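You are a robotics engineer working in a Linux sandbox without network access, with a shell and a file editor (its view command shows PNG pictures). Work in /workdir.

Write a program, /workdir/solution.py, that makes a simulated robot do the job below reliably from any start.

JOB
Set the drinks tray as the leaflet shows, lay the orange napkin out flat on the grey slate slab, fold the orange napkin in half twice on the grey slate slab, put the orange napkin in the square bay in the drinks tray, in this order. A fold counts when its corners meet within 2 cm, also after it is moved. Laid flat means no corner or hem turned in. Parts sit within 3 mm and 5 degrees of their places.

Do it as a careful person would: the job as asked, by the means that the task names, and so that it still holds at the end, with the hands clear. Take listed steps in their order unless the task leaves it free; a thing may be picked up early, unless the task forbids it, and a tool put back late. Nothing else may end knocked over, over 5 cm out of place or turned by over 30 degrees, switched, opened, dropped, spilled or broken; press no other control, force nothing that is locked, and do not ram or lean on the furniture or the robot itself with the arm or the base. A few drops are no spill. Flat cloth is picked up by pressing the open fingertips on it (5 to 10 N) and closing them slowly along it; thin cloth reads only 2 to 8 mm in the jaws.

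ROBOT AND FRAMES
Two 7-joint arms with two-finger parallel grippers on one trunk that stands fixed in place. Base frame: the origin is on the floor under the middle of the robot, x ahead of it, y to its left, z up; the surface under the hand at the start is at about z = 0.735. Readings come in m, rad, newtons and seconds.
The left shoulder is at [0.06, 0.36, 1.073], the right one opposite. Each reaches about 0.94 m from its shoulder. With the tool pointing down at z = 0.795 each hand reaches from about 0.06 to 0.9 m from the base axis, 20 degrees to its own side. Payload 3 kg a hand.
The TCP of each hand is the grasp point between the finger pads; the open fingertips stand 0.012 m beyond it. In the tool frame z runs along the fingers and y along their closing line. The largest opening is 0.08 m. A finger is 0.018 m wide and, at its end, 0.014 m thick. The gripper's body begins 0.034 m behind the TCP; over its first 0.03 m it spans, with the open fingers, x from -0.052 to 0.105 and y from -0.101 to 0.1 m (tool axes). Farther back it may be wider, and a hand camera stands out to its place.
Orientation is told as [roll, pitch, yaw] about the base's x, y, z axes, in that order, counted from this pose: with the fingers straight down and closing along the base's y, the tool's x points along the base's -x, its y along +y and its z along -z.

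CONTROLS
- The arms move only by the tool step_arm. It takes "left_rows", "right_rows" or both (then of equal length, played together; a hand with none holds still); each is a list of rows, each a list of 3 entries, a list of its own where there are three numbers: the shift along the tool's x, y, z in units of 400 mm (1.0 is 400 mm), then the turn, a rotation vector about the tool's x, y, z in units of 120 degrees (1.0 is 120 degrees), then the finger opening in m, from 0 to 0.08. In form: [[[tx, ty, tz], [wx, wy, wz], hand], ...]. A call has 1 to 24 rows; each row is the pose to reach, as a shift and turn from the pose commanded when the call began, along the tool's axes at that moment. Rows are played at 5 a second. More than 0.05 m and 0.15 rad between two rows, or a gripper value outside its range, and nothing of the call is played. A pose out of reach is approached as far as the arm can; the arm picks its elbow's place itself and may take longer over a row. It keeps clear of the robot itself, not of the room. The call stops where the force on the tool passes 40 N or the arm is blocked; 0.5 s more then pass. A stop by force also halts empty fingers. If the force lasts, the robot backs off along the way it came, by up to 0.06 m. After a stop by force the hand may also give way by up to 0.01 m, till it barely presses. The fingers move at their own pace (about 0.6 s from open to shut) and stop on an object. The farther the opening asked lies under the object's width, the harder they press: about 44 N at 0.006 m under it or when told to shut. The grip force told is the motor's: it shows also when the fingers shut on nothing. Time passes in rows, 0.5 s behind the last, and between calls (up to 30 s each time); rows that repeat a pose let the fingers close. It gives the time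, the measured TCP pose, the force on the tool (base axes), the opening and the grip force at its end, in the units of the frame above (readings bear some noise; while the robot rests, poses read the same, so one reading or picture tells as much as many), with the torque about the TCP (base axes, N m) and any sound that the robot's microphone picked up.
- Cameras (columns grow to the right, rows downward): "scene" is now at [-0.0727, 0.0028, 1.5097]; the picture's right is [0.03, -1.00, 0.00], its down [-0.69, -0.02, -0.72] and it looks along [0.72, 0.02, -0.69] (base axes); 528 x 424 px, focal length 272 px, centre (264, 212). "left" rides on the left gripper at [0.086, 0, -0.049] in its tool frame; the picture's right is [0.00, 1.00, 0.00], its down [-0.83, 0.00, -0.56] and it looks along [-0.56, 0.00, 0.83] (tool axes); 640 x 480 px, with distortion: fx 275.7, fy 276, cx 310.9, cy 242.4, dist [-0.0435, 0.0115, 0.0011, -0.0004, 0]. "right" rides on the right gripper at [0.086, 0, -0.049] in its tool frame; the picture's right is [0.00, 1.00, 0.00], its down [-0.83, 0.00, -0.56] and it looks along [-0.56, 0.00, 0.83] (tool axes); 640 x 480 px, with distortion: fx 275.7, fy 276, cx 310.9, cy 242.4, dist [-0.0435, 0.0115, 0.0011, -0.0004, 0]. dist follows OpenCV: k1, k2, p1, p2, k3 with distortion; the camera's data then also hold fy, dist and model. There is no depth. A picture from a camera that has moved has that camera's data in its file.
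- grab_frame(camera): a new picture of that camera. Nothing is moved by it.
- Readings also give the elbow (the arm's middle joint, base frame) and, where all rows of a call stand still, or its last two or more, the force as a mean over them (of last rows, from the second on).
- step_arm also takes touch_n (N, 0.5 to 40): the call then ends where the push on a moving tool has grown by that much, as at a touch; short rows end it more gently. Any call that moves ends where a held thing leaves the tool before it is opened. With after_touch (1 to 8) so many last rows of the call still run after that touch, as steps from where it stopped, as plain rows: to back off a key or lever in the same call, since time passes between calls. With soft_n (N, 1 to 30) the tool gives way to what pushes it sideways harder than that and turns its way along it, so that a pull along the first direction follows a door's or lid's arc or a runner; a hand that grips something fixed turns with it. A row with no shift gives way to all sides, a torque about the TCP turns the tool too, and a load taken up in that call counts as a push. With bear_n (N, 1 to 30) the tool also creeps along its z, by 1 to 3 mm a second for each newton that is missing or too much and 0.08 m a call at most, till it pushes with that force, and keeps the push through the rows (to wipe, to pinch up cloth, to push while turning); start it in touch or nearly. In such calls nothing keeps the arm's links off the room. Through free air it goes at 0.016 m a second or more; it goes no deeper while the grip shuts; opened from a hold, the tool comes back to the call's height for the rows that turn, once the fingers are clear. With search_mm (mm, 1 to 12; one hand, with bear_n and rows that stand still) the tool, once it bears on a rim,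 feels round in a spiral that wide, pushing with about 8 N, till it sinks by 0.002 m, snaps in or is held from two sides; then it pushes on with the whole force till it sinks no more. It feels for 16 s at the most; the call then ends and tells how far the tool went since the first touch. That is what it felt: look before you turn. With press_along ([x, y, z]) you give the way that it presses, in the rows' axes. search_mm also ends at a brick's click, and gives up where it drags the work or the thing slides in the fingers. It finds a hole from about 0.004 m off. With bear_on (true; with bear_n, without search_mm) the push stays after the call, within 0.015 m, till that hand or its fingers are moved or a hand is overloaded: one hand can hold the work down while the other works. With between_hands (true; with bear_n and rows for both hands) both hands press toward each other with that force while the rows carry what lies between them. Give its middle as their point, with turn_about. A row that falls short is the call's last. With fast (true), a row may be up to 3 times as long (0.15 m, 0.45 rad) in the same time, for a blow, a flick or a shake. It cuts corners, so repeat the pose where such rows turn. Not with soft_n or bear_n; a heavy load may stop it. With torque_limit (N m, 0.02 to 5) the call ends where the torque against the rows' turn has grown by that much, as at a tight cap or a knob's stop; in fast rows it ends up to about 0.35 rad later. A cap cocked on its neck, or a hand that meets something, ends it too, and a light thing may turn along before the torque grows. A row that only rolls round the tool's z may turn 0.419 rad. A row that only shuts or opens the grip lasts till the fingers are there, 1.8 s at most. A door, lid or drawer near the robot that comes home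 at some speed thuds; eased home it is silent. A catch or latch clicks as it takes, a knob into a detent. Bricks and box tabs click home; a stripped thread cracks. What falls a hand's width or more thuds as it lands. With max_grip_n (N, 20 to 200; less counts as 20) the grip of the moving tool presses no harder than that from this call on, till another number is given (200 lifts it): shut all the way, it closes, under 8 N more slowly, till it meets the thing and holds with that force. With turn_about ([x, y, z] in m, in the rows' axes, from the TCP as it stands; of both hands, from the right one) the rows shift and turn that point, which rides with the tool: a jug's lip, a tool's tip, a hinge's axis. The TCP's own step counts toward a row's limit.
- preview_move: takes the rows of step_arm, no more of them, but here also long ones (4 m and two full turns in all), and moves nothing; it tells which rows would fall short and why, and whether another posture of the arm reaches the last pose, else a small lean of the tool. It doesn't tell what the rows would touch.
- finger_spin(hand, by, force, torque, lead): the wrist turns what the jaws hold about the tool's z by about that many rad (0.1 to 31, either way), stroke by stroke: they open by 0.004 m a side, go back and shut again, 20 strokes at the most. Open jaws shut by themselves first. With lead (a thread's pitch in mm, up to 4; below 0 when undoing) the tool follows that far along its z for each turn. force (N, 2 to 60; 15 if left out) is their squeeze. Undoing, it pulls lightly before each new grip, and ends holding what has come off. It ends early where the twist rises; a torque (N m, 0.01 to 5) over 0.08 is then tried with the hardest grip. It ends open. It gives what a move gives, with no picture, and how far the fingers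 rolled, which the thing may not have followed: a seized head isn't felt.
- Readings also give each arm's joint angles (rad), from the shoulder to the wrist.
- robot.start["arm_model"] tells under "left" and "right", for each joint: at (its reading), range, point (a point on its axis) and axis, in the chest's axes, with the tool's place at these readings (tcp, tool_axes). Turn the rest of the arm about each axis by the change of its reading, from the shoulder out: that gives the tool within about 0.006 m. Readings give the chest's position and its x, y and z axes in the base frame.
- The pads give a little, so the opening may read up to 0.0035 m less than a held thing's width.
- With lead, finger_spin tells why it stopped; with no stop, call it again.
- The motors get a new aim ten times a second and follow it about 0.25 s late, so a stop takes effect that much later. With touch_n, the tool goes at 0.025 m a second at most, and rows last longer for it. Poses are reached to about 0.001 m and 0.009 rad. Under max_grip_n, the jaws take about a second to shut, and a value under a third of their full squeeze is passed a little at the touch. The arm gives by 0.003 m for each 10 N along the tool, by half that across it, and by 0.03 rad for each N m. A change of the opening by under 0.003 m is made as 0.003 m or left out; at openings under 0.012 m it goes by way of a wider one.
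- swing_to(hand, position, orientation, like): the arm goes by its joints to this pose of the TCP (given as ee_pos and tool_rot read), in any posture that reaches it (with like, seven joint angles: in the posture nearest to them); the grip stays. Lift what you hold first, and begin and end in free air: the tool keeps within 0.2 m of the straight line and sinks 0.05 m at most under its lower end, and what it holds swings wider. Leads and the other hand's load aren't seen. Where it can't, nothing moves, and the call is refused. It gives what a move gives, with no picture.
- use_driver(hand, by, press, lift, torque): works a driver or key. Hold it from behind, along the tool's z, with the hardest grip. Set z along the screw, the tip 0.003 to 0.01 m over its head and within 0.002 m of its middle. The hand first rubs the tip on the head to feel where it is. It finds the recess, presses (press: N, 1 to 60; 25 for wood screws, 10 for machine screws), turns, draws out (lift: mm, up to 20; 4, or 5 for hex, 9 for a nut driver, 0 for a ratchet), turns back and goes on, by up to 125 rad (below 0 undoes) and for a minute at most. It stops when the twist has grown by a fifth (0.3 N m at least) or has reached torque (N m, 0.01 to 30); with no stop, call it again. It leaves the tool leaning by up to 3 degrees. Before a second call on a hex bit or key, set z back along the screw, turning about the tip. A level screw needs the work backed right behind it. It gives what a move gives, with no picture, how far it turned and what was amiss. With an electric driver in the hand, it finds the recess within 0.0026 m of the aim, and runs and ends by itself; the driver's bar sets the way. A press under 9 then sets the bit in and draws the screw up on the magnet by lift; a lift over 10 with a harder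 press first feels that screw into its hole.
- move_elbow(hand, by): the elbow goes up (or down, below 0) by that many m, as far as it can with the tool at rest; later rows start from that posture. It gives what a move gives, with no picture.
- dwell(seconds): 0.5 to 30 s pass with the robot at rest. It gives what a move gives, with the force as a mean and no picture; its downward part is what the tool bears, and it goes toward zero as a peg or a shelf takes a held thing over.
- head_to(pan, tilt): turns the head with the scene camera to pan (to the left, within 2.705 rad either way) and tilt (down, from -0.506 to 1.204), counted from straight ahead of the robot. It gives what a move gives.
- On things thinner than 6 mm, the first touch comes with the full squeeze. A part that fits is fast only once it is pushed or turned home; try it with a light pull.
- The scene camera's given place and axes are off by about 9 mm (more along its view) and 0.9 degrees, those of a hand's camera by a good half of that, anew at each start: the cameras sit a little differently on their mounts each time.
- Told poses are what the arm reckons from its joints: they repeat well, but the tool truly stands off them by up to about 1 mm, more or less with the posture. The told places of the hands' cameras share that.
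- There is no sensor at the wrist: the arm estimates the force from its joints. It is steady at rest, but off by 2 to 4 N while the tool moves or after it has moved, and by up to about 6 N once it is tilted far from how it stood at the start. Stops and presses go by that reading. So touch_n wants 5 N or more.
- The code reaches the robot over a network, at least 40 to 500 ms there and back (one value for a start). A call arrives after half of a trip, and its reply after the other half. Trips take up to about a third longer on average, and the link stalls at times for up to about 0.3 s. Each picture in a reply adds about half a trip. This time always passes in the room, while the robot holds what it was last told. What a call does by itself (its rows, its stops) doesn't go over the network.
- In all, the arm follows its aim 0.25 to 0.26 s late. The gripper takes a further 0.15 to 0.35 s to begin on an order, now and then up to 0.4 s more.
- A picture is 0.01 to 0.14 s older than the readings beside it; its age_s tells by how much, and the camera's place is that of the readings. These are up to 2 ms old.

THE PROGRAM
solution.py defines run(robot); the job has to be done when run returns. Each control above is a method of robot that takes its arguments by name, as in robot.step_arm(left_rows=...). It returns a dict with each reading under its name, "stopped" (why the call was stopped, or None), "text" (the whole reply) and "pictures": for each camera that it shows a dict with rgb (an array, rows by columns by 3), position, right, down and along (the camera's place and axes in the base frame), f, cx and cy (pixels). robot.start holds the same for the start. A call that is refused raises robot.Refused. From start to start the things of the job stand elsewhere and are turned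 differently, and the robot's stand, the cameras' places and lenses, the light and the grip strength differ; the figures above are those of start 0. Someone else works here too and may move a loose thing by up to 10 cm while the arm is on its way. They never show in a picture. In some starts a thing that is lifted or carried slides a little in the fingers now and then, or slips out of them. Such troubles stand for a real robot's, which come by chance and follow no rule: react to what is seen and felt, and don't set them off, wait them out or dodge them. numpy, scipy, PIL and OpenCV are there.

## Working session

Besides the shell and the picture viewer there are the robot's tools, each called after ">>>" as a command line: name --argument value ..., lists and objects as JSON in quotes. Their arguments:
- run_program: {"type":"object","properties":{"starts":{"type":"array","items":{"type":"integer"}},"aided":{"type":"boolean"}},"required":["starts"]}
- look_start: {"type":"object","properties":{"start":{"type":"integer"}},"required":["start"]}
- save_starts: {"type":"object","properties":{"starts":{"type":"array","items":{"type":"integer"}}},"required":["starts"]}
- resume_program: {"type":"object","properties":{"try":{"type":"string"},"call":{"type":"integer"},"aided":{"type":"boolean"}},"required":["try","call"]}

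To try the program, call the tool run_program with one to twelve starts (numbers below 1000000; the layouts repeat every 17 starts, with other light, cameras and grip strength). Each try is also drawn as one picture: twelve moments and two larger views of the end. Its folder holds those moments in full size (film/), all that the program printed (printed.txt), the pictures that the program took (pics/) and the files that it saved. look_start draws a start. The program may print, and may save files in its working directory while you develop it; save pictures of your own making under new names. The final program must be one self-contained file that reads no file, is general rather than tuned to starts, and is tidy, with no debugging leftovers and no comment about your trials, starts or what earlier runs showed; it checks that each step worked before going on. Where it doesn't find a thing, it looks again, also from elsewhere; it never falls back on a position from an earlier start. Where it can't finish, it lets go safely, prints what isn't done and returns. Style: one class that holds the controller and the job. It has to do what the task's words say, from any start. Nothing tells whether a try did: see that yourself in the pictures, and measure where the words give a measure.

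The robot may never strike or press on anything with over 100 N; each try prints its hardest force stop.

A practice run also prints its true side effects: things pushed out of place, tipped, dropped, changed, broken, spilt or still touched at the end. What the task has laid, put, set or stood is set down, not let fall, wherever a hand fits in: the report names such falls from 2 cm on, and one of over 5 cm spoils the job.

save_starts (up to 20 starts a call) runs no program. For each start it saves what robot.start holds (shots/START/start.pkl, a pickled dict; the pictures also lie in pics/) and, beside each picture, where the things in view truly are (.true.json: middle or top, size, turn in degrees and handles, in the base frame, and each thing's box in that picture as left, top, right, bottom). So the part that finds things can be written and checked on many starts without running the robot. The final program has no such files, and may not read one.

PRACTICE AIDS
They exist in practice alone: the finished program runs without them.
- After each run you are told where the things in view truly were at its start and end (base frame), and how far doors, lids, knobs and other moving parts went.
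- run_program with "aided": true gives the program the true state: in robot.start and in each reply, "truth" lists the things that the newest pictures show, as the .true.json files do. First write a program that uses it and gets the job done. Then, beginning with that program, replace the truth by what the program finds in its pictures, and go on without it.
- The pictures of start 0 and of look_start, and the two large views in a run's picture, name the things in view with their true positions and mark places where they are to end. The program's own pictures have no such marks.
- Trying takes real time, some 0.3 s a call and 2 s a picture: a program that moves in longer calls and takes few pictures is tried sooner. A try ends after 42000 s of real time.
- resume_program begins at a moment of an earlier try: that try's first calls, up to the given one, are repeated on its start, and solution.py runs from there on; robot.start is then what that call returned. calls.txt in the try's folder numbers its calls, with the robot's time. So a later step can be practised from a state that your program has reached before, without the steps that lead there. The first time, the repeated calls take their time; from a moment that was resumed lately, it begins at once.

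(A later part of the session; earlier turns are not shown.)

```bash
cd /workdir && cat dev/p8_cloth.py
```

```text
    # ------------------------------------------------------ handling the napkin

    def reaching(self, hand, position, yaw):
        """The pose at this place that leans away from the shoulder no more than the reach calls for."""
        about = np.cross(unit(at(position - self.shoulder[hand], 0.0)), UP)
        axes = rotation(np.arange(0, 1.1, 0.01)[:, None] * about) @ attitude(yaw)
        return position, axes[np.argmax(np.minimum(self.spare_reach(hand, position, axes), 0.008))]

    def footing(self, hand, spot, yaws, opening=0.044):
        """Tool axes that set both fingertips on this spot with room round the hand, or None."""
        yaws = [yaw for yaw in yaws if abs(wrap(yaw - self.easy_yaw(hand, at(spot, TABLE)))) < 2.7]
        if not yaws or spot[0] < self.slab[0, 0] - TABLE_MARGIN + 0.005:
            return None
        axes = Rotation.from_euler("yz", list(itertools.product(LEANS, yaws))).as_matrix() @ FINGERS_DOWN
        positions = np.tile(at(spot, ON_CLOTH), (len(axes), 1))
        fits = np.minimum(self.spare_reach(hand, positions + 0.02 * UP, axes), self.clearance(hand, positions, axes, opening, self.obstacles())) > 0.007
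        return axes[fits.argmax()] if fits.any() else None

    def either_way(self, hand, spot, yaw):
        easy = self.easy_yaw(hand, at(spot, TABLE))
        return sorted((yaw, yaw + np.pi), key=lambda angle: abs(wrap(angle - easy)))

    def check_arrival(self, hand, position):
        if length(self.pose(hand)[0] - position) > 0.012:
            raise Mishap(f"the {hand} hand did not get to its place")

    @staticmethod
    def check_room(hand, axes):
        if axes is None:
            raise Mishap(f"the {hand} hand has no room at the napkin")

    def hover(self, hand, spot, axes, opening=0.044, height=0.08):
        self.check_room(hand, axes)
        self.travel(hand, at(spot, TABLE + height), axes, opening)
        self.check_arrival(hand, at(spot, TABLE + height))

    def touch_down(self, hand, spot, axes):
        self.move(hand, at(spot, ON_CLOTH + 0.016), axes, step=0.012)
        self.move(hand, at(spot, TABLE), axes, step=0.005, touch_n=6)
        self.check_arrival(hand, at(spot, ON_CLOTH))

    def pinch(self, hand, spot, axes, force=5):
        """Press the open fingertips on the cloth and close them slowly along it."""
        self.check_room(hand, axes)
        self.touch_down(hand, spot, axes)
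        for _ in range(3):
            openings = [min(self.width(hand), 0.08), *np.arange(min(self.width(hand), 0.08), 0.004, -0.005), 0.0, 0.0]
            if not self.fingers(hand, openings, bear_n=force, press_along=(-UP @ axes).tolist(), max_grip_n=20):
                break
        self.fingers(hand, [0.0])
        self.pinching.add(hand)
        self.check_pinches()

    def check_pinches(self):
        for hand in self.pinching:
            if self.width(hand) < 0.0008:
                raise Mishap(f"the napkin is not in the {hand} hand")

    def carry(self, routes, step=0.02):
        """Take the napkin through stops of (spot, height over the table, yaw), as many for each hand, easing in and out."""
        stops = {hand: np.array([(*self.pose(hand)[0], self.yaw_of(hand))] + [(*spot, TABLE + height, yaw) for spot, height, yaw in route])
                 for hand, route in routes.items()}
        run = np.append(0.0, np.cumsum(np.max([length(np.diff(stop, axis=0) * (1, 1, 1, 0.2)) for stop in stops.values()], axis=0)))
        count = np.arange(1, int(run[-1] / step) + 5)
        speeds = np.minimum(np.minimum(count, count[::-1]), 4)
        rows = {hand: np.column_stack([np.interp(run[-1] * np.cumsum(speeds) / speeds.sum(), run, values) for values in stop.T])
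                for hand, stop in stops.items()}
        self.together({hand: [self.reaching(hand, row[:3], row[3]) for row in rows[hand]] for hand in rows})
        self.check_pinches()
        for hand, stop in stops.items():
            self.check_arrival(hand, stop[-1, :3])

    def lay(self, ends, way, drop, run_up, step=0.02):
        """Bring the hanging napkin in on a gentle slope, so that its lower end trails, and lay it down up to the given stops."""
        routes = {hand: [(spot - (drop + run_up) * way, drop + 0.03, yaw), (spot - (drop - 0.025) * way, drop - 0.025, yaw), (spot, height, yaw)]
                  for hand, (spot, height, yaw) in ends.items()}
        self.carry({hand: route[:1] for hand, route in routes.items()})
        self.carry({hand: route[1:] for hand, route in routes.items()}, step)

    def yaw_of(self, hand):
        return self.lean_and_twist(hand, *self.pose(hand))[1]

    def release(self, hands):
        self.play({hand: [(self.pose(hand)[0] + lift * UP, self.pose(hand)[1], 0.04) for lift in (0, 0, 0, 0, 0.01, 0.025, 0.04, 0.06)]
                   for hand in hands})
        self.pinching -= set(hands)

    def put_down(self):
        """Lower whatever the hands still have of the napkin over the slab, and let go of it."""
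        for hand in [hand for hand in HANDS if hand not in self.pinching or self.width(hand) < 0.0008]:
            self.release([hand])
            if hand == "right" or self.pinching - {hand}:
                self.park(hand)
        if self.pinching:
            spots = {hand: self.pose(hand)[0][:2] for hand in self.pinching}
            if len(spots) == 1 and max(self.pose(hand)[0][2] for hand in spots) > TABLE + 0.06:
                spots = {hand: self.stage if hand == "left" else self.right_place() for hand in spots}
            self.together({hand: [self.reaching(hand, at(spot, z), self.yaw_of(hand)) for z in (self.pose(hand)[0][2], TABLE + 0.03)]
                           for hand, spot in spots.items()}, step=0.02)
            self.release(spots)

    def drag(self, start, end, yaw, turn=0.0, opening=0.07):
        """Press the left fingertips on the napkin and slide it."""
        options = [(self.footing("left", start, [y], opening), self.footing("left", end, [y + turn], opening))
                   for y in self.either_way("left", start, yaw)]
        first, last = next((pair for pair in options if all(axes is not None for axes in pair)), (None, None))
        self.hover("left", start, first, opening)
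        self.touch_down("left", start, first)
        self.move("left", at(end, self.pose("left")[0][2]), last, step=0.008, bear_n=4, press_along=(-UP @ first).tolist())
        self.move("left", self.pose("left")[0] + 0.05 * UP, step=0.015)

    def view_from_above(self, spot, height=0.33):
        self.make_room_for("left")
        axes = attitude(0.0, 0.39)
        self.travel("left", at(spot, TABLE + height) - axes @ EYE, axes, 0.08)
        return self.look("left")

    def survey_napkin(self):
        for shift in ((-0.03, 0.0), (-0.06, -0.12), (-0.06, 0.1)):
            napkin = self.see_napkin(self.view_from_above(self.stage + shift))
            if napkin:
                return napkin
        raise Unfinished("the napkin is not to be seen")

    def corners_below(self, hand, points, reach=0.03):
        """The napkin's corners at these points, as the hand hovering over them sees them now."""
        napkin = self.see_napkin(self.look(hand))
        corners = [napkin and self.corner_near(napkin, point, reach) for point in points]
        if not all(corners):
            raise Mishap("the napkin no longer lies where it was seen")
        return corners

    # ----------------------------------------------------- spreading the napkin

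    def right_place(self):
        """Where the right hand holds the napkin's near right corner."""
        return np.array([self.slab[0, 0] + 0.08, self.stage[1] - 0.125])

    def corner_grip(self, hand, point, side):
        """Where and how to take a corner so that the hem towards the other hand leads straight away from the camera."""
        top = -SIDE[hand] * across(side)
        spot = point + 0.015 * top + 0.019 * side
        return spot, self.footing(hand, spot, [bearing(top)])

    def pinch_corner(self, hand, point, side, reach=0.03):
        self.hover(hand, *self.corner_grip(hand, point, side))
        spot, axes = self.corner_grip(hand, self.corners_below(hand, [point], reach)[0].point, side)
        self.pinch(hand, spot, axes)

    def hem_grips(self, napkin):
        """Spots some way along the edges that leave the corners, best first, each with the way it is to be trailed."""
        grips = []
        for corner, k in itertools.product(napkin.corners, (0, 1)):
            run = np.clip(corner.runs[k] - 0.025, 0.025, 0.065)
            index = corner.index + (1 - 2 * k) * int(run / 0.002)
            before, point, after = napkin.outline.take([index - 6, index, index + 6], axis=0, mode="wrap")
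            inward = across(unit(after - before))
            spot = point + 0.017 * inward
            axes = self.footing("left", spot, self.either_way("left", spot, bearing(after - before)))
            merit = (min(corner.runs[k], 0.13) + min(corner.runs[1 - k], 0.05)) * (1 + self.is_whole(napkin.outline, corner))
            if axes is not None:
                grips.append((merit, spot, axes, bearing((1 - 2 * k) * inward)))
        return [grip[1:] for grip in sorted(grips, key=lambda grip: -grip[0])]

    def trail(self, yaw):
        """Let the napkin hang from the left hand and lay it down so that its lowest corner lies before the right hand."""
        bend = self.right_place() - (0.03, 0.04)
        end = bend + (0.17, 0.25)
        self.make_room_for("left")
        self.carry({"left": [((self.pose("left")[0][:2] + self.stage) / 2, 0.3, self.yaw_of("left")), (bend + (0, 0.1), 0.39, yaw),
                             (bend - (0, 0.25), 0.37, yaw + 0.5)]}, 0.035)
        self.carry({"left": [(bend, 0.24, yaw + 0.5), (end, 0.04, yaw)]})
        for _ in range(2):
            self.travel("right", at(bend - (0, 0.02), TABLE + 0.19), attitude(ABREAST["right"]), 0.08)
            napkin = self.see_napkin(self.look("right"))
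            tip = max(napkin.corners if napkin else [], key=lambda corner: length(corner.point - end), default=None)
            if not tip or length(tip.point - end) < 0.23:
                break
            if self.corner_grip("right", tip.point, tip.ways[0])[1] is not None:
                return tip
            end = end + 0.06 * heading(0.6)
            self.carry({"left": [(end, 0.04, yaw)]})
        raise Mishap("no corner of the napkin came within the right hand's reach")

    def hang(self, spot, angle, most, yaws):
        """Lift the napkin with both hands, the right one over the spot, and part them till it is taut."""
        spots = {hand: self.pose(hand)[0][:2] for hand in HANDS}
        span = min(length(spots["left"] - spots["right"]), most)
        ends = {"left": spot + span * heading(angle), "right": spot}
        self.carry({hand: [(spots[hand], 0.14, self.yaw_of(hand)), (ends[hand], 0.29, yaws[hand])] for hand in HANDS})
        self.move("left", at(spot + (most + 0.002) * heading(angle), TABLE + 0.29), step=0.004, touch_n=6)
        self.check_pinches()
        return length(self.pose("left")[0] - self.pose("right")[0]) - 0.004

    def open_out(self, napkin, attempt):
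        """Get two neighbouring corners of the napkin into the hands, however it lies."""
        grips = self.hem_grips(napkin) or [(napkin.centre, self.footing("left", napkin.centre, YAWS[::6]), 0.0)]
        spot, axes, leading = grips[attempt % len(grips)]
        self.hover("left", spot, axes)
        self.pinch("left", spot, axes)
        tip = self.trail(-0.6 if abs(wrap(self.yaw_of("left") - leading + np.pi / 2)) < np.pi / 2 else -3.4)
        self.pinch_corner("right", tip.point, tip.ways[0])
        place, yaws = self.right_place(), {"left": self.yaw_of("left"), "right": ABREAST["right"]}
        span = self.hang(place + (-0.07, 0.04), 1.0, 0.34, yaws)
        slant = min(np.clip(np.arccos(min(NAPKIN / (span + 0.035), 1.0)), 0.4, 0.75) + 0.2,
                    np.arcsin(min((self.slab[1, 1] - 0.065 - place[1]) / span, 1.0)))
        self.lay({"left": (place + span * heading(slant), 0.03, yaws["left"]), "right": (place, 0.035, yaws["right"])},
                 heading(slant + 0.15 - np.pi / 2), 0.19, 0.06)
        self.release(["left"])
        axes = attitude(ABREAST["left"], 0.39)
        self.travel("left", at(self.stage + (-0.07, 0.12), TABLE + 0.3) - axes @ EYE, axes, 0.08)
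        napkin = self.see_napkin(self.look("left"))
        corners = [corner for corner in napkin.corners if length(corner.point - place) > 0.14] if napkin else []
        if not corners:
            raise Mishap("no second corner of the napkin came to light")
        corner = max(corners, key=lambda corner: corner.point @ heading(slant + 1.75))
        apart = place - corner.point
        self.carry({"right": [(corner.point + max(length(apart), 0.23) * unit(apart), 0.03, bearing(-apart))]})
        self.pinch_corner("left", corner.point, corner.ways[1], 0.05)

    def take_near_corners(self, napkin):
        along = unit(napkin.sides[3])
        self.hover("left", napkin.points[3] - 0.1 * along, attitude(ABREAST["left"]), height=0.16)
        self.pinch_corner("right", napkin.points[0], across(along))
        self.pinch_corner("left", napkin.points[3], across(along), 0.04)

    def lay_out(self):
        """Hang the napkin from two corners and lay it down with those over the table's edge, where they fall open."""
        span = self.hang(self.stage - (0.06, 0.115), np.pi / 2, NAPKIN - 0.026, ABREAST)
        lanes = {hand: self.stage[1] + SIDE[hand] * span / 2 for hand in HANDS}
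        near, shoulder = self.slab[0, 0] - TABLE_MARGIN - 0.04, self.shoulder["right"]
        far = shoulder[0] + np.sqrt(0.925 ** 2 - (lanes["right"] - shoulder[1]) ** 2)
        near = min(near, far - 0.285)
        self.lay({hand: (np.array([near, lanes[hand]]), 0.012, ABREAST[hand]) for hand in HANDS}, HEMS[3], 0.235, min(far - near - 0.235, 0.1))
        self.release(HANDS)

    def draw_hem(self, napkin, k, middle):
        """Slide the napkin by one hem till that lies square and half a napkin from the given middle."""
        side = unit(napkin.sides[k])
        starts = np.linspace(napkin.points[k] + napkin.sides[k] / 2 + 0.035 * across(side), napkin.centre, 8)
        start = max(starts, key=lambda point: min(0.012, *(self.depth_in(napkin, point + off * side) for off in (-0.04, 0.04))))
        turn = np.clip(wrap(bearing(across(HEMS[k])) - bearing(side)), -0.5, 0.5)
        self.drag(start, middle + (NAPKIN / 2 - 0.035) * HEMS[k] + start - starts[0], bearing(across(side)), turn)

    def lies_flat(self, napkin):
        on_slab = np.all((napkin.points > self.slab[0]) & (napkin.points < self.slab[1]))
        return on_slab and napkin.whole.all() and napkin.share > 0.985 and length(napkin.sides).min() > NAPKIN - 0.012

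    def spread_napkin(self):
        drawn = smoothed = laid = failed = 0
        for _ in range(self.ROUNDS):
            napkin = self.survey_napkin()
            if self.lies_flat(napkin):
                return napkin
            near_hem = napkin.whole[[0, 3]].all() and abs(length(napkin.sides[3]) - NAPKIN + 0.005) < 0.02
            try:
                if napkin.outline[:, 0].min() < self.slab[0, 0] + 0.005 and napkin.share > 0.35 and not drawn:
                    drawn += 1
                    self.draw_hem(napkin, 1, self.stage - (0.015, 0))
                elif napkin.whole.all() and napkin.share > 0.7 + 0.07 * smoothed and smoothed < 4:
                    smoothed += 1
                    short = np.sum((self.stage - (0.015, 0) - napkin.points - napkin.sides / 2) * HEMS, axis=1)
                    self.draw_hem(napkin, short.argmax(), self.stage - (0.015, 0) + 0.008 * HEMS[short.argmax()])
                elif near_hem and laid < 2:
                    laid += 1
                    if self.corner_grip("right", napkin.points[0] + (0.01, 0), across(unit(napkin.sides[3])))[1] is None:
                        self.draw_hem(napkin, 3, self.stage - (0.035, 0))
                        continue
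                    drawn = smoothed = 0
                    self.take_near_corners(napkin)
                    self.lay_out()
                else:
                    drawn = smoothed = laid = 0
                    self.open_out(napkin, failed // 2)
                    self.lay_out()
                failed = 0
            except Mishap as mishap:
                failed += 1
                self.recover(mishap)
        raise Unfinished("the napkin does not lie flat")

    def recover(self, mishap):
        self.put_down()

    # ------------------------------------------------------- folding the napkin

    def fold_once(self, napkin):
        """Lift the napkin by the middles of its side hems, so that the halves hang together, and lay it down."""
        for _ in range(4):
            hems = {"right": napkin.points[:2], "left": napkin.points[2:]}
            crease = unit(hems["left"].mean(axis=0) - hems["right"].mean(axis=0))
            spots = {hand: hem.mean(axis=0) - SIDE[hand] * 0.02 * crease for hand, hem in hems.items()}
            axes = {hand: self.footing(hand, spot, [bearing(-SIDE[hand] * crease)]) for hand, spot in spots.items()}
            if all(a is not None for a in axes.values()):
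                break
            lane = self.stage[1] - NAPKIN / 2 + 0.02
            x = next((x for x in self.slab[0, 0] + np.arange(0.15, 0.085, -0.005)
                      if self.footing("right", np.array([x + 0.012, lane]), [ABREAST["right"]]) is not None), self.slab[0, 0] + 0.085)
            self.draw_hem(napkin, 3, np.array([x, self.stage[1]]))
            napkin = self.survey_napkin()
        self.hover("left", spots["left"] + 0.1 * crease, axes["left"], height=0.16)
        for hand in spots:
            self.hover(hand, spots[hand], axes[hand], height=0.1)
            spots[hand] = np.mean([corner.point for corner in self.corners_below(hand, hems[hand])], axis=0) - SIDE[hand] * 0.02 * crease
            self.pinch(hand, spots[hand], axes[hand], 9)
        span = length(spots["left"] - spots["right"])
        self.carry({hand: [(spots[hand], 0.04, self.yaw_of(hand))] for hand in HANDS})
        self.study(HANDS)
        self.carry({hand: [(spots[hand], 0.165, self.yaw_of(hand))] for hand in HANDS})
        self.study(["scene"])
        self.lay({hand: (np.array([self.slab[0, 0] + 0.035, self.stage[1] + SIDE[hand] * span / 2]), 0.018, ABREAST[hand]) for hand in HANDS},
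                 HEMS[3], 0.12, 0.06, 0.012)
        self.release(HANDS)

    def fold_again(self, napkin):
        """Lift the folded napkin by its middle and lay it down towards the right."""
        spot, along = napkin.points.mean(axis=0), unit(napkin.sides[1] - napkin.sides[3])
        axes = self.footing("left", spot, [bearing(-across(along))], 0.06)
        self.hover("left", spot, axes, 0.06)
        self.pinch("left", spot, axes, 10)
        self.carry({"left": [(spot, 0.04, self.yaw_of("left"))]})
        self.study(["left"])
        self.carry({"left": [(spot, 0.16, 0.0)]})
        self.study(["scene"])
        self.lay({"left": (np.array([self.slab[0, 0] + 0.085, self.stage[1] - 0.09]), 0.02, 0.0)}, HEMS[0], 0.115, 0.08, 0.012)
        self.release(["left"])

    def stow(self, napkin, inset, opening):
        """Take the folded napkin by its last crease and lay it in the bay."""
        bay = self.on_tray(BAY_MIDDLE)
        hand = "left" if bay[1] > self.tray[1] else "right"
        inward = across(unit(napkin.sides[0]))
        spot = napkin.points[0] + napkin.sides[0] / 2 + inset * inward
        self.make_room_for(hand)
        axes = self.footing(hand, spot, [bearing(SIDE[hand] * napkin.sides[0])], opening)
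        self.hover(hand, spot, axes, opening)
        self.pinch(hand, spot, axes, 10)
        self.carry({hand: [(spot + 0.04 * inward, 0.16, self.yaw_of(hand))]})
        self.study(["scene", hand])
        yaw = bearing(self.tray[:2] - bay)
        way = -SIDE[hand] * across(heading(yaw))
        front = self.slab[0, 0] + 0.04
        drop = NAPKIN / 2 - inset - opening / 2
        round_about = [((front, spot[1]), 0.22, yaw), ((front, bay[1]), 0.22, yaw)] if hand == "right" else []
        self.carry({hand: round_about + [(bay, 0.19, yaw)]})
        self.lay({hand: (bay + (NAPKIN / 4 - inset - 0.01) * way, 0.032, yaw)}, way, drop + 0.02, 0.04, 0.012)
        self.release([hand])
```

```bash
cd /workdir && cat dev/p0_head.py dev/p1_motion.py dev/p5_plan.py
```

```text
"""Set the drinks tray, then spread the napkin on the slab, fold it twice and put it in the tray's bay."""

import itertools
from types import SimpleNamespace

import cv2
import numpy as np
from scipy import ndimage
from scipy.optimize import least_squares
from scipy.spatial.transform import Rotation

HANDS = ("left", "right")
SIDE = {"left": 1.0, "right": -1.0}
OTHER = {"left": "right", "right": "left"}
UP = np.array([0.0, 0.0, 1.0])
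FINGERS_DOWN = np.diag([-1.0, 1.0, -1.0])
TABLE = 0.735

# Sections of a finger: z, half width, inner and outer face counted from the pad.
FINGER = ((0.012, 0.009, 0.0, 0.014), (-0.008, 0.009, 0.0, 0.016), (-0.009, 0.009, 0.005, 0.016),
          (-0.022, 0.011, 0.011, 0.026), (-0.04, 0.011, 0.009, 0.027))
# The hand as boxes (low and high corner) and drums (radius, from z, to z) in the tool frame.
HAND_BOXES = np.array([[(-19, -104, -122), (19, 104, -34)], [(-26, -65, -110), (26, 65, -58)], [(-32, 0, -157), (32, 90, -115)],
                       [(-53, -17, -82), (-26, 17, -43)], [(72, -24, -88), (116, 24, -44)], [(26, -10, -100), (80, 10, -68)]]) / 1000
HAND_DRUMS = ((0.033, -0.11, -0.08), (0.044, -0.29, -0.107))
WRIST_BACK, WRIST_ASIDE, ARM_LENGTH = 0.207, 0.088, 0.719
EYE, GAZE = np.array([0.086, 0.0, -0.049]), np.array([-0.56, 0.0, 0.83])

# The tray in its own frame: u runs from the bay to the glasses, v to the left of that.
TRAY_HALF = np.array([0.195, 0.102])
TRAY_TOP, TRAY_FLOOR = TABLE + 0.022, TABLE + 0.009
BAY_MIDDLE, BAY_HALF = np.array([-0.095, 0.0]), np.array([0.092, 0.094])
SEATS = {"decanter": [(0.036, 0.046)], "pot": [(0.036, -0.05)],
         "glass": [(u, v) for u in (0.106, 0.162) for v in (0.064, 0.0, -0.064)]}
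SEAT_RADIUS = {"decanter": 0.0288, "pot": 0.0288, "glass": 0.0176}
LEAFLET_WIDTH = 0.42

# The parts are round: (radius, height) from the foot up.
PROFILES = {kind: np.array(profile) / 1000 for kind, profile in {
    "decanter": [(26.5, 0), (28, 2.7), (28, 75), (12.9, 100), (12.2, 121), (14.3, 122.6), (14.9, 128)],
    "stopper": [(6.1, 0), (7.5, 3.2), (7.8, 15), (10, 15.2), (14.8, 18.2), (14.7, 30.7), (8.7, 37.3)],
    "pot": [(24.7, 0), (27.9, 3.2), (27.9, 46.6), (27.1, 48.2)],
    "lid": [(20.5, 0), (22.5, 5.8), (27.6, 6.1), (28.2, 10.6), (7.7, 15.6), (9, 27.5), (5.7, 31.2)],
    "glass": [(16.8, 0), (18.8, 54.2)],
    "ring": [(19, 0), (19, 16)]}.items()}
# Shapes whose outlines show within those of the parts.
INSIDES = {kind: np.array(profile) / 1000 for kind, profile in {
    "decanter": [(24.2, 6.5), (25.3, 73.5), (18.7, 84)],
    "pot": [(23.3, 48.2), (23.3, 48.4)],
    "lid": [(7.7, 15.6), (9, 27.5), (5.7, 31.2)],
    "glass": [(15.5, 11.4), (17, 53.8)]}.items()}
# What to look for round each part's axis: colour, height, inner and outer radius, weight.
MARKS = {
    "pot": [("yellow", 0.047, 0.0235, 0.028, 0.7), ("dark", 0.047, 0, 0.02, 0.5), ("dark", 0.047, 0.024, 0.028, -0.5), ("yellow", 0.047, 0.034, 0.04, -0.5)],
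    "lid": [("yellow", 0.01, 0.012, 0.026, 0.8), ("green", 0.027, 0, 0.006, 0.4), ("green", 0.027, 0.012, 0.017, -0.8), ("yellow", 0.01, 0.033, 0.04, -0.8)],
    "glass": [("green", 0.008, 0, 0.014, 0.6), ("green", 0.045, 0, 0.016, 0.6), ("green", 0.025, 0.025, 0.032, -1.0)],
    "decanter": [("wine", 0.012, 0, 0.023, 0.6), ("wine", 0.07, 0, 0.023, 0.6), ("wine", 0.04, 0.038, 0.05, -1.2)],
    "stopper": [("amber", 0.026, 0, 0.013, 1.2), ("amber", 0.026, 0.019, 0.027, -1.2)],
    "ring": [("walnut", 0.012, 0.008, 0.018, 1.2), ("walnut", 0.012, 0.024, 0.032, -1.5)]}
# What shows of each part however it lies: a colour, and the height and radius of a ball full of it.
BLOBS = {"pot": ("yellow", 0.022, 0.022), "lid": ("yellow", 0.008, 0.018), "glass": ("green", 0.027, 0.015),
         "decanter": ("wine", 0.043, 0.024), "stopper": ("amber", 0.024, 0.011)}
# The ways a fallen part may point: tilt from upright and step between headings, in degrees.
TUMBLES = ((0, 360), (22, 40), (45, 24), (68, 15), (90, 6), (112, 20), (137, 24), (179, 360))
# Freedoms of a fit are rows of a shift of the part's foot and a change of its axis.
SLIDING, FLOATING = np.eye(6)[:2], np.eye(6)[:3]
COUNTS = {"pot": 1, "lid": 1, "glass": 6, "decanter": 1, "stopper": 1, "ring": 1}
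# How high over its foot the fingertips take each part, and how wide it is there.
GRIPS = {"decanter": (0.098, 0.027), "stopper": (0.0185, 0.029), "pot": (0.033, 0.056), "lid": (0.0175, 0.017), "glass": (0.035, 0.037)}
# The part that each closure sits in, and how deep.
CLOSES = {"stopper": ("decanter", 0.015), "lid": ("pot", 0.006)}
# Where each hand looks from in a survey: x, y counted from the tray, z, yaw, pitch.
TOURS = {"left": ((0.66, 0.16, 0.98, 0.0, 0.15), (0.68, -0.01, 0.95, 0.0, 0.15), (0.74, 0.16, 0.98, -1.57, 0.1),
                  (0.73, 0.06, 0.94, -3.14, 0.45), (0.6, 0.1, 0.94, -3.14, 0.45)),
         "right": ((0.66, -0.02, 0.98, 0.0, 0.15), (0.64, -0.28, 0.98, 0.0, 0.15), (0.74, -0.18, 0.98, 1.57, 0.1),
                   (0.73, -0.04, 0.94, 3.14, 0.45), (0.59, -0.27, 0.95, 3.14, 0.45), (0.79, -0.3, 0.96, 3.14, 0.5))}
# Close looks at the empty tray, which pin down how each camera sits on its hand.
CLOSE_LOOKS = {"left": ((0.72, 0.08, 0.835, -1.4, 0.0), (0.75, 0.04, 0.835, -0.3, -0.15)),
               "right": ((0.74, -0.06, 0.835, 1.4, 0.0), (0.75, -0.02, 0.835, 0.3, -0.15))}
PITCHES, YAWS = np.radians(np.arange(-140, 141, 2.5)), np.radians(np.arange(-180, 180, 7.5))

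NAPKIN = 0.26
# The strip of table top in front of the slab.
TABLE_MARGIN = 0.03
# The height of the TCP with the fingertips on flat cloth, and the leans tried for that.
ON_CLOTH, LEANS = TABLE + 0.0135, sorted(np.arange(-0.6, 0.61, 0.03), key=abs)
# The yaws at which the hands work side by side, with their cameras on the outside.
ABREAST = {"left": -np.pi / 2, "right": np.pi / 2}
# The outward directions of the right, far, left and near hem.
HEMS = np.array([(0.0, -1.0), (1.0, 0.0), (0.0, 1.0), (-1.0, 0.0)])


class Unfinished(Exception):
    """A step of the job could not be done."""


class Mishap(Exception):
    """A move with the napkin went otherwise than planned."""


def attitude(yaw=0.0, pitch=0.0, roll=0.0):
    """Tool axes (as columns) for angles counted from the fingers-down pose."""
    return Rotation.from_euler("xyz", [roll, pitch, yaw]).as_matrix() @ FINGERS_DOWN


def turn_between(a, b):
    return Rotation.from_matrix(a.T @ b).as_rotvec()


def turned(axes, rotvec):
    return axes @ rotation(rotvec)


def swing(a, b):
    """The shortest rotation vector that takes direction a to direction b."""
    normal = np.cross(a, b)
    return unit(normal) * np.arctan2(length(normal), np.sum(a * b, axis=-1))[..., None]


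def rotation(rotvec):
    return Rotation.from_rotvec(rotvec).as_matrix()


def length(v):
    return np.linalg.norm(v, axis=-1)


def unit(v):
    v = np.asarray(v, float)
    return v / np.maximum(length(v), 1e-12)[..., None]


def heading(angle):
    return np.stack([np.cos(angle), np.sin(angle)], axis=-1)


def bearing(v):
    return np.arctan2(v[..., 1], v[..., 0])


def across(v):
    return np.stack([-v[..., 1], v[..., 0]], axis=-1)


def wrap(angle, period=2 * np.pi):
    return (angle + period / 2) % period - period / 2


def ramp(value, low, high):
    return np.clip((value - low) / (high - low), 0.0, 1.0)


def at(xy, z):
    """Points of the plan view lifted to height z."""
    xy = np.asarray(xy, float)[..., :2]
    return np.concatenate([xy, np.broadcast_to(z, xy.shape[:-1])[..., None]], axis=-1)


class DrinksTrayJob:
    def __init__(self, robot):
        self.robot = robot
        self.state = dict(robot.start)
        self.opening = {hand: 0.08 for hand in HANDS}
        chest = np.array(self.state["chest position"])
        self.shoulder = {hand: chest + self.state["arm_model"][hand]["point"][0] for hand in HANDS}
        self.mount = {camera: np.zeros(6) for camera in (*HANDS, "scene")}
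        self.white = {camera: np.array([210.0, 203.0, 183.0]) for camera in self.mount}
        self.tray = self.slab = self.stage = None
        self.parts = []
        self.held = {hand: None for hand in HANDS}
        self.pinching = set()
        self.leaflet = self.heap = np.zeros((0, 3))

    # ------------------------------------------------------------------ motion

    def pose(self, hand):
        roll, pitch, yaw = self.state[hand + "_tool_rot"]
        return np.array(self.state[hand + "_ee_pos"]), attitude(yaw, pitch, roll)

    def width(self, hand):
        return self.state[hand + "_width"]

    def play(self, paths, **options):
        """Run equally long lists of (position, axes, opening), one a hand; gives the reason of a stop."""
        while any(paths.values()):
            lead = max(self.rows_needed(self.pose(hand), path[0], 0.048, 0.145) for hand, path in paths.items())
            paths = {hand: self.line(self.pose(hand), path[0], lead, path[0][2]) + path[1:] for hand, path in paths.items()}
            rows = {}
            for hand, path in paths.items():
                origin, axes = self.pose(hand)
                self.opening[hand] = path[:24][-1][2]
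                rows[hand + "_rows"] = [[((p - origin) @ axes / 0.4).tolist(), (turn_between(axes, r) / np.radians(120)).tolist(), float(w)]
                                        for p, r, w in path[:24]]
            self.state.update(self.robot.step_arm(**rows, **options))
            if self.state["stopped"]:
                return self.state["stopped"]
            paths = {hand: path[24:] for hand, path in paths.items()}
        return None

    @staticmethod
    def rows_needed(start, end, step, turn=0.13):
        return max(1, int(np.ceil(max(length(end[0] - start[0]) / step, length(turn_between(start[1], end[1])) / turn))))

    @staticmethod
    def line(start, end, count, opening):
        rotvec = turn_between(start[1], end[1])
        return [(start[0] + (end[0] - start[0]) * s, turned(start[1], rotvec * s), opening)
                for s in np.arange(1, count + 1) / count]

    def through(self, hand, poses, opening=None, step=0.04, **options):
        """Move one hand along straight lines through the poses."""
        opening = self.opening[hand] if opening is None else opening
        path, last = [], self.pose(hand)
        for pose in poses:
            path += self.line(last, pose, self.rows_needed(last, pose, step), opening)
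            last = pose
        return self.play({hand: path}, **options)

    def move(self, hand, position=None, axes=None, opening=None, step=0.04, **options):
        position = self.pose(hand)[0] if position is None else np.asarray(position, float)
        axes = self.pose(hand)[1] if axes is None else axes
        return self.through(hand, [(position, axes)], opening, step, **options)

    def together(self, routes, step=0.04, **options):
        """Move both hands in time with each other through as many poses each."""
        paths, last = {hand: [] for hand in routes}, {hand: self.pose(hand) for hand in routes}
        for poses in zip(*routes.values()):
            count = max(self.rows_needed(last[hand], pose, step) for hand, pose in zip(routes, poses))
            for hand, pose in zip(routes, poses):
                paths[hand] += self.line(last[hand], pose, count, self.opening[hand])
                last[hand] = pose
        return self.play(paths, **options)

    def fingers(self, hand, openings, **options):
        return self.play({hand: [(*self.pose(hand), w) for w in openings]}, **options)

    # ------------------------------------------------------ reach and clearance

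    def wrist(self, hand, positions, axes):
        """Where the wrist is for these poses of the tool, with the arm as little stretched as can be."""
        along = axes[..., 2]
        flange = positions - WRIST_BACK * along
        home = at(self.shoulder[hand] - flange, 0.0)
        return flange + WRIST_ASIDE * unit(home - np.sum(home * along, axis=-1)[..., None] * along)

    def spare_reach(self, hand, positions, axes):
        return ARM_LENGTH - length(self.wrist(hand, positions, axes) - self.shoulder[hand])

    def within_reach(self, hand, position, axes):
        short = max(0.0, 0.002 - self.spare_reach(hand, position, axes))
        return position + short * unit(at(self.shoulder[hand] - position, 0.0)), axes

    def easy_yaw(self, hand, position):
        """The yaw at which the last joint is in the middle of its range."""
        return bearing(position - self.shoulder[hand]) - SIDE[hand] * np.pi / 4

    def surface_points(self, part):
        profile = PROFILES[part.kind]
        levels = np.union1d(profile[:, 1], np.arange(0, profile[-1, 1], 0.012))
        circle = heading(np.linspace(0, 2 * np.pi, 16, endpoint=False))
        return self.to_room(part, np.concatenate([at(np.interp(z, profile[:, 1], profile[:, 0]) * circle, z) for z in levels]))

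    def obstacles(self, leave_out=None):
        deck = self.grid(-TRAY_HALF, TRAY_HALF + 0.002, 0.017)
        deck = at(self.on_tray(deck[np.any(np.abs(deck - BAY_MIDDLE) > BAY_HALF - 0.002, axis=-1)]), TRAY_TOP)
        return np.concatenate([deck, self.leaflet, self.heap] + [self.surface_points(p) for p in self.parts if p is not leave_out])

    def clearance(self, hand, positions, axes, opening, points):
        """For each of the tool's poses, the gap between the hand and the table or the nearest point."""
        points = points[length(points - positions.mean(axis=0)) < 0.33]
        points = np.vstack([points, [[9.0, 9.0, 9.0]]]).astype(np.float32)
        x, y, z = np.moveaxis((points - positions[:, None].astype(np.float32)) @ axes.astype(np.float32), -1, 0)

        def outside(*gaps):
            depth = np.minimum(np.max(gaps, axis=0).min(axis=1), 0)
            return np.sqrt(sum(np.maximum(gap, 0) ** 2 for gap in gaps).min(axis=1)) + depth

        def beyond(value, low, high):
            return np.abs(value - float(low + high) / 2) - float(high - low) / 2

        gaps = [outside(*(beyond(v, a, b) for v, a, b in zip((x, y, z), low, high))) for low, high in HAND_BOXES]
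        gaps += [outside(np.hypot(x, y) - radius, beyond(z, low, high)) for radius, low, high in HAND_DRUMS]
        thickness = 0.015 + 0.012 * ramp(-z, 0.008, 0.022)
        gaps.append(1.6 * outside(np.abs(x) - 0.01, np.abs(np.abs(y) - (opening + thickness) / 2) - thickness / 2, beyond(z, -0.035, 0.012)))
        wrist = self.wrist(hand, positions, axes)
        for back in (0.0, 0.08, 0.16):
            joint = wrist + back * unit(self.shoulder[hand] - wrist)
            gaps += [length(points - joint[:, None]).min(axis=1) - 0.075, joint[:, 2] - 0.06 - TABLE]
        corners = np.array([corner for box in HAND_BOXES for corner in itertools.product(*box.T)])
        gaps.append(positions[:, 2] + (axes[:, 2] @ corners.T).min(axis=1) - TABLE)
        return np.min(gaps, axis=0)

    def lean_and_twist(self, hand, position, axes):
        """The tool's lean as a rotation vector, and its yaw counted within the range of the last joint."""
        lean = swing(-UP, axes[..., 2])
        yaw = bearing(-(rotation(-lean) @ axes)[..., 0])
        easy = self.easy_yaw(hand, position)
        return lean, easy + wrap(yaw - easy)

    def sweep(self, hand, start, end, count):
        """Poses from start to end that take the wrist the way round that it can go."""
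        (lean0, yaw0), (lean1, yaw1) = self.lean_and_twist(hand, *start), self.lean_and_twist(hand, *end)
        return [self.within_reach(hand, start[0] + (end[0] - start[0]) * s,
                                  rotation(lean0 + (lean1 - lean0) * s) @ attitude(yaw0 + (yaw1 - yaw0) * s))
                for s in np.linspace(0, 1, count)]

    def travel(self, hand, position, axes, opening=None):
        """Rise as little as clears everything on the way, go over and sink to the pose."""
        position, (here, facing) = np.asarray(position, float), self.pose(hand)
        points = self.obstacles()
        lowest = max(here[2], position[2])
        for height in np.arange(lowest, max(lowest, 1.06) + 0.001, 0.015):
            route = self.sweep(hand, (at(here, height), facing), (at(position, height), axes), 16)
            if all(self.passes(hand, pose, points) for pose in route):
                break
        rise = self.line(self.pose(hand), route[0], self.rows_needed(self.pose(hand), route[0], 0.03), self.opening[hand])
        opening = self.opening[hand] if opening is None else opening
        rows = sum(max(length(b[0] - a[0]) / 0.04, length(turn_between(a[1], b[1])) / 0.13) for a, b in zip(route, route[1:]))
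        over = [(*pose, opening) for pose in self.sweep(hand, route[0], route[-1], int(rows) + 2)]
        sink = self.line(route[-1], (position, axes), self.rows_needed(route[-1], (position, axes), 0.025), opening)
        return self.play({hand: rise + over + over[-1:] + sink})

    def passes(self, hand, pose, points):
        if self.held[hand]:
            load = self.surface_points(self.carried(hand, pose))
            centre = load.mean(axis=0)
            under = length((points - centre)[:, :2]) < length((load - centre)[:, :2]).max() + 0.015
            if points[under, 2].max(initial=TABLE) + 0.012 > load[:, 2].min():
                return False
        return self.clearance(hand, pose[0][None], pose[1][None], 0.07, points)[0] > 0.018

    def park(self, hand):
        rest = np.array([0.38, SIDE[hand] * 0.56, 1.03])
        if length(self.pose(hand)[0] - rest) > 0.02:
            self.travel(hand, rest, attitude(self.easy_yaw(hand, rest)))

    def make_room_for(self, hand):
        self.park(OTHER[hand])

    def inspect(self, point, count=3, distance=0.25):
        """Pictures of a point from sides as different as one hand can get to."""
        hand = "left" if point[1] > 0.03 else "right"
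        pitches, yaws = (angles.ravel() for angles in np.meshgrid([0.9, 0.6, 0.3, 0.1, -0.1], YAWS[::2]))
        axes = Rotation.from_euler("yz", np.c_[pitches, yaws]).as_matrix() @ FINGERS_DOWN
        positions, gazes = point - axes @ (EYE + distance * GAZE), axes @ GAZE
        twist = np.abs(self.lean_and_twist(hand, positions, axes)[1] - self.easy_yaw(hand, positions))
        room = self.clearance(hand, positions, axes, 0.08, self.obstacles())
        merit = np.minimum(20 * self.spare_reach(hand, positions, axes), 0) - 10 * (twist > 2.7) - 10 * (room < 0.02) - 0.02 * twist
        self.make_room_for(hand)
        views, apart = [], 2.0 - gazes[:, 2]
        for _ in range(count):
            best = np.argmax(merit + apart)
            apart = np.minimum(apart, length(gazes - gazes[best]))
            self.travel(hand, positions[best], axes[best], 0.08)
            views.append(self.look(hand))
        return views
```

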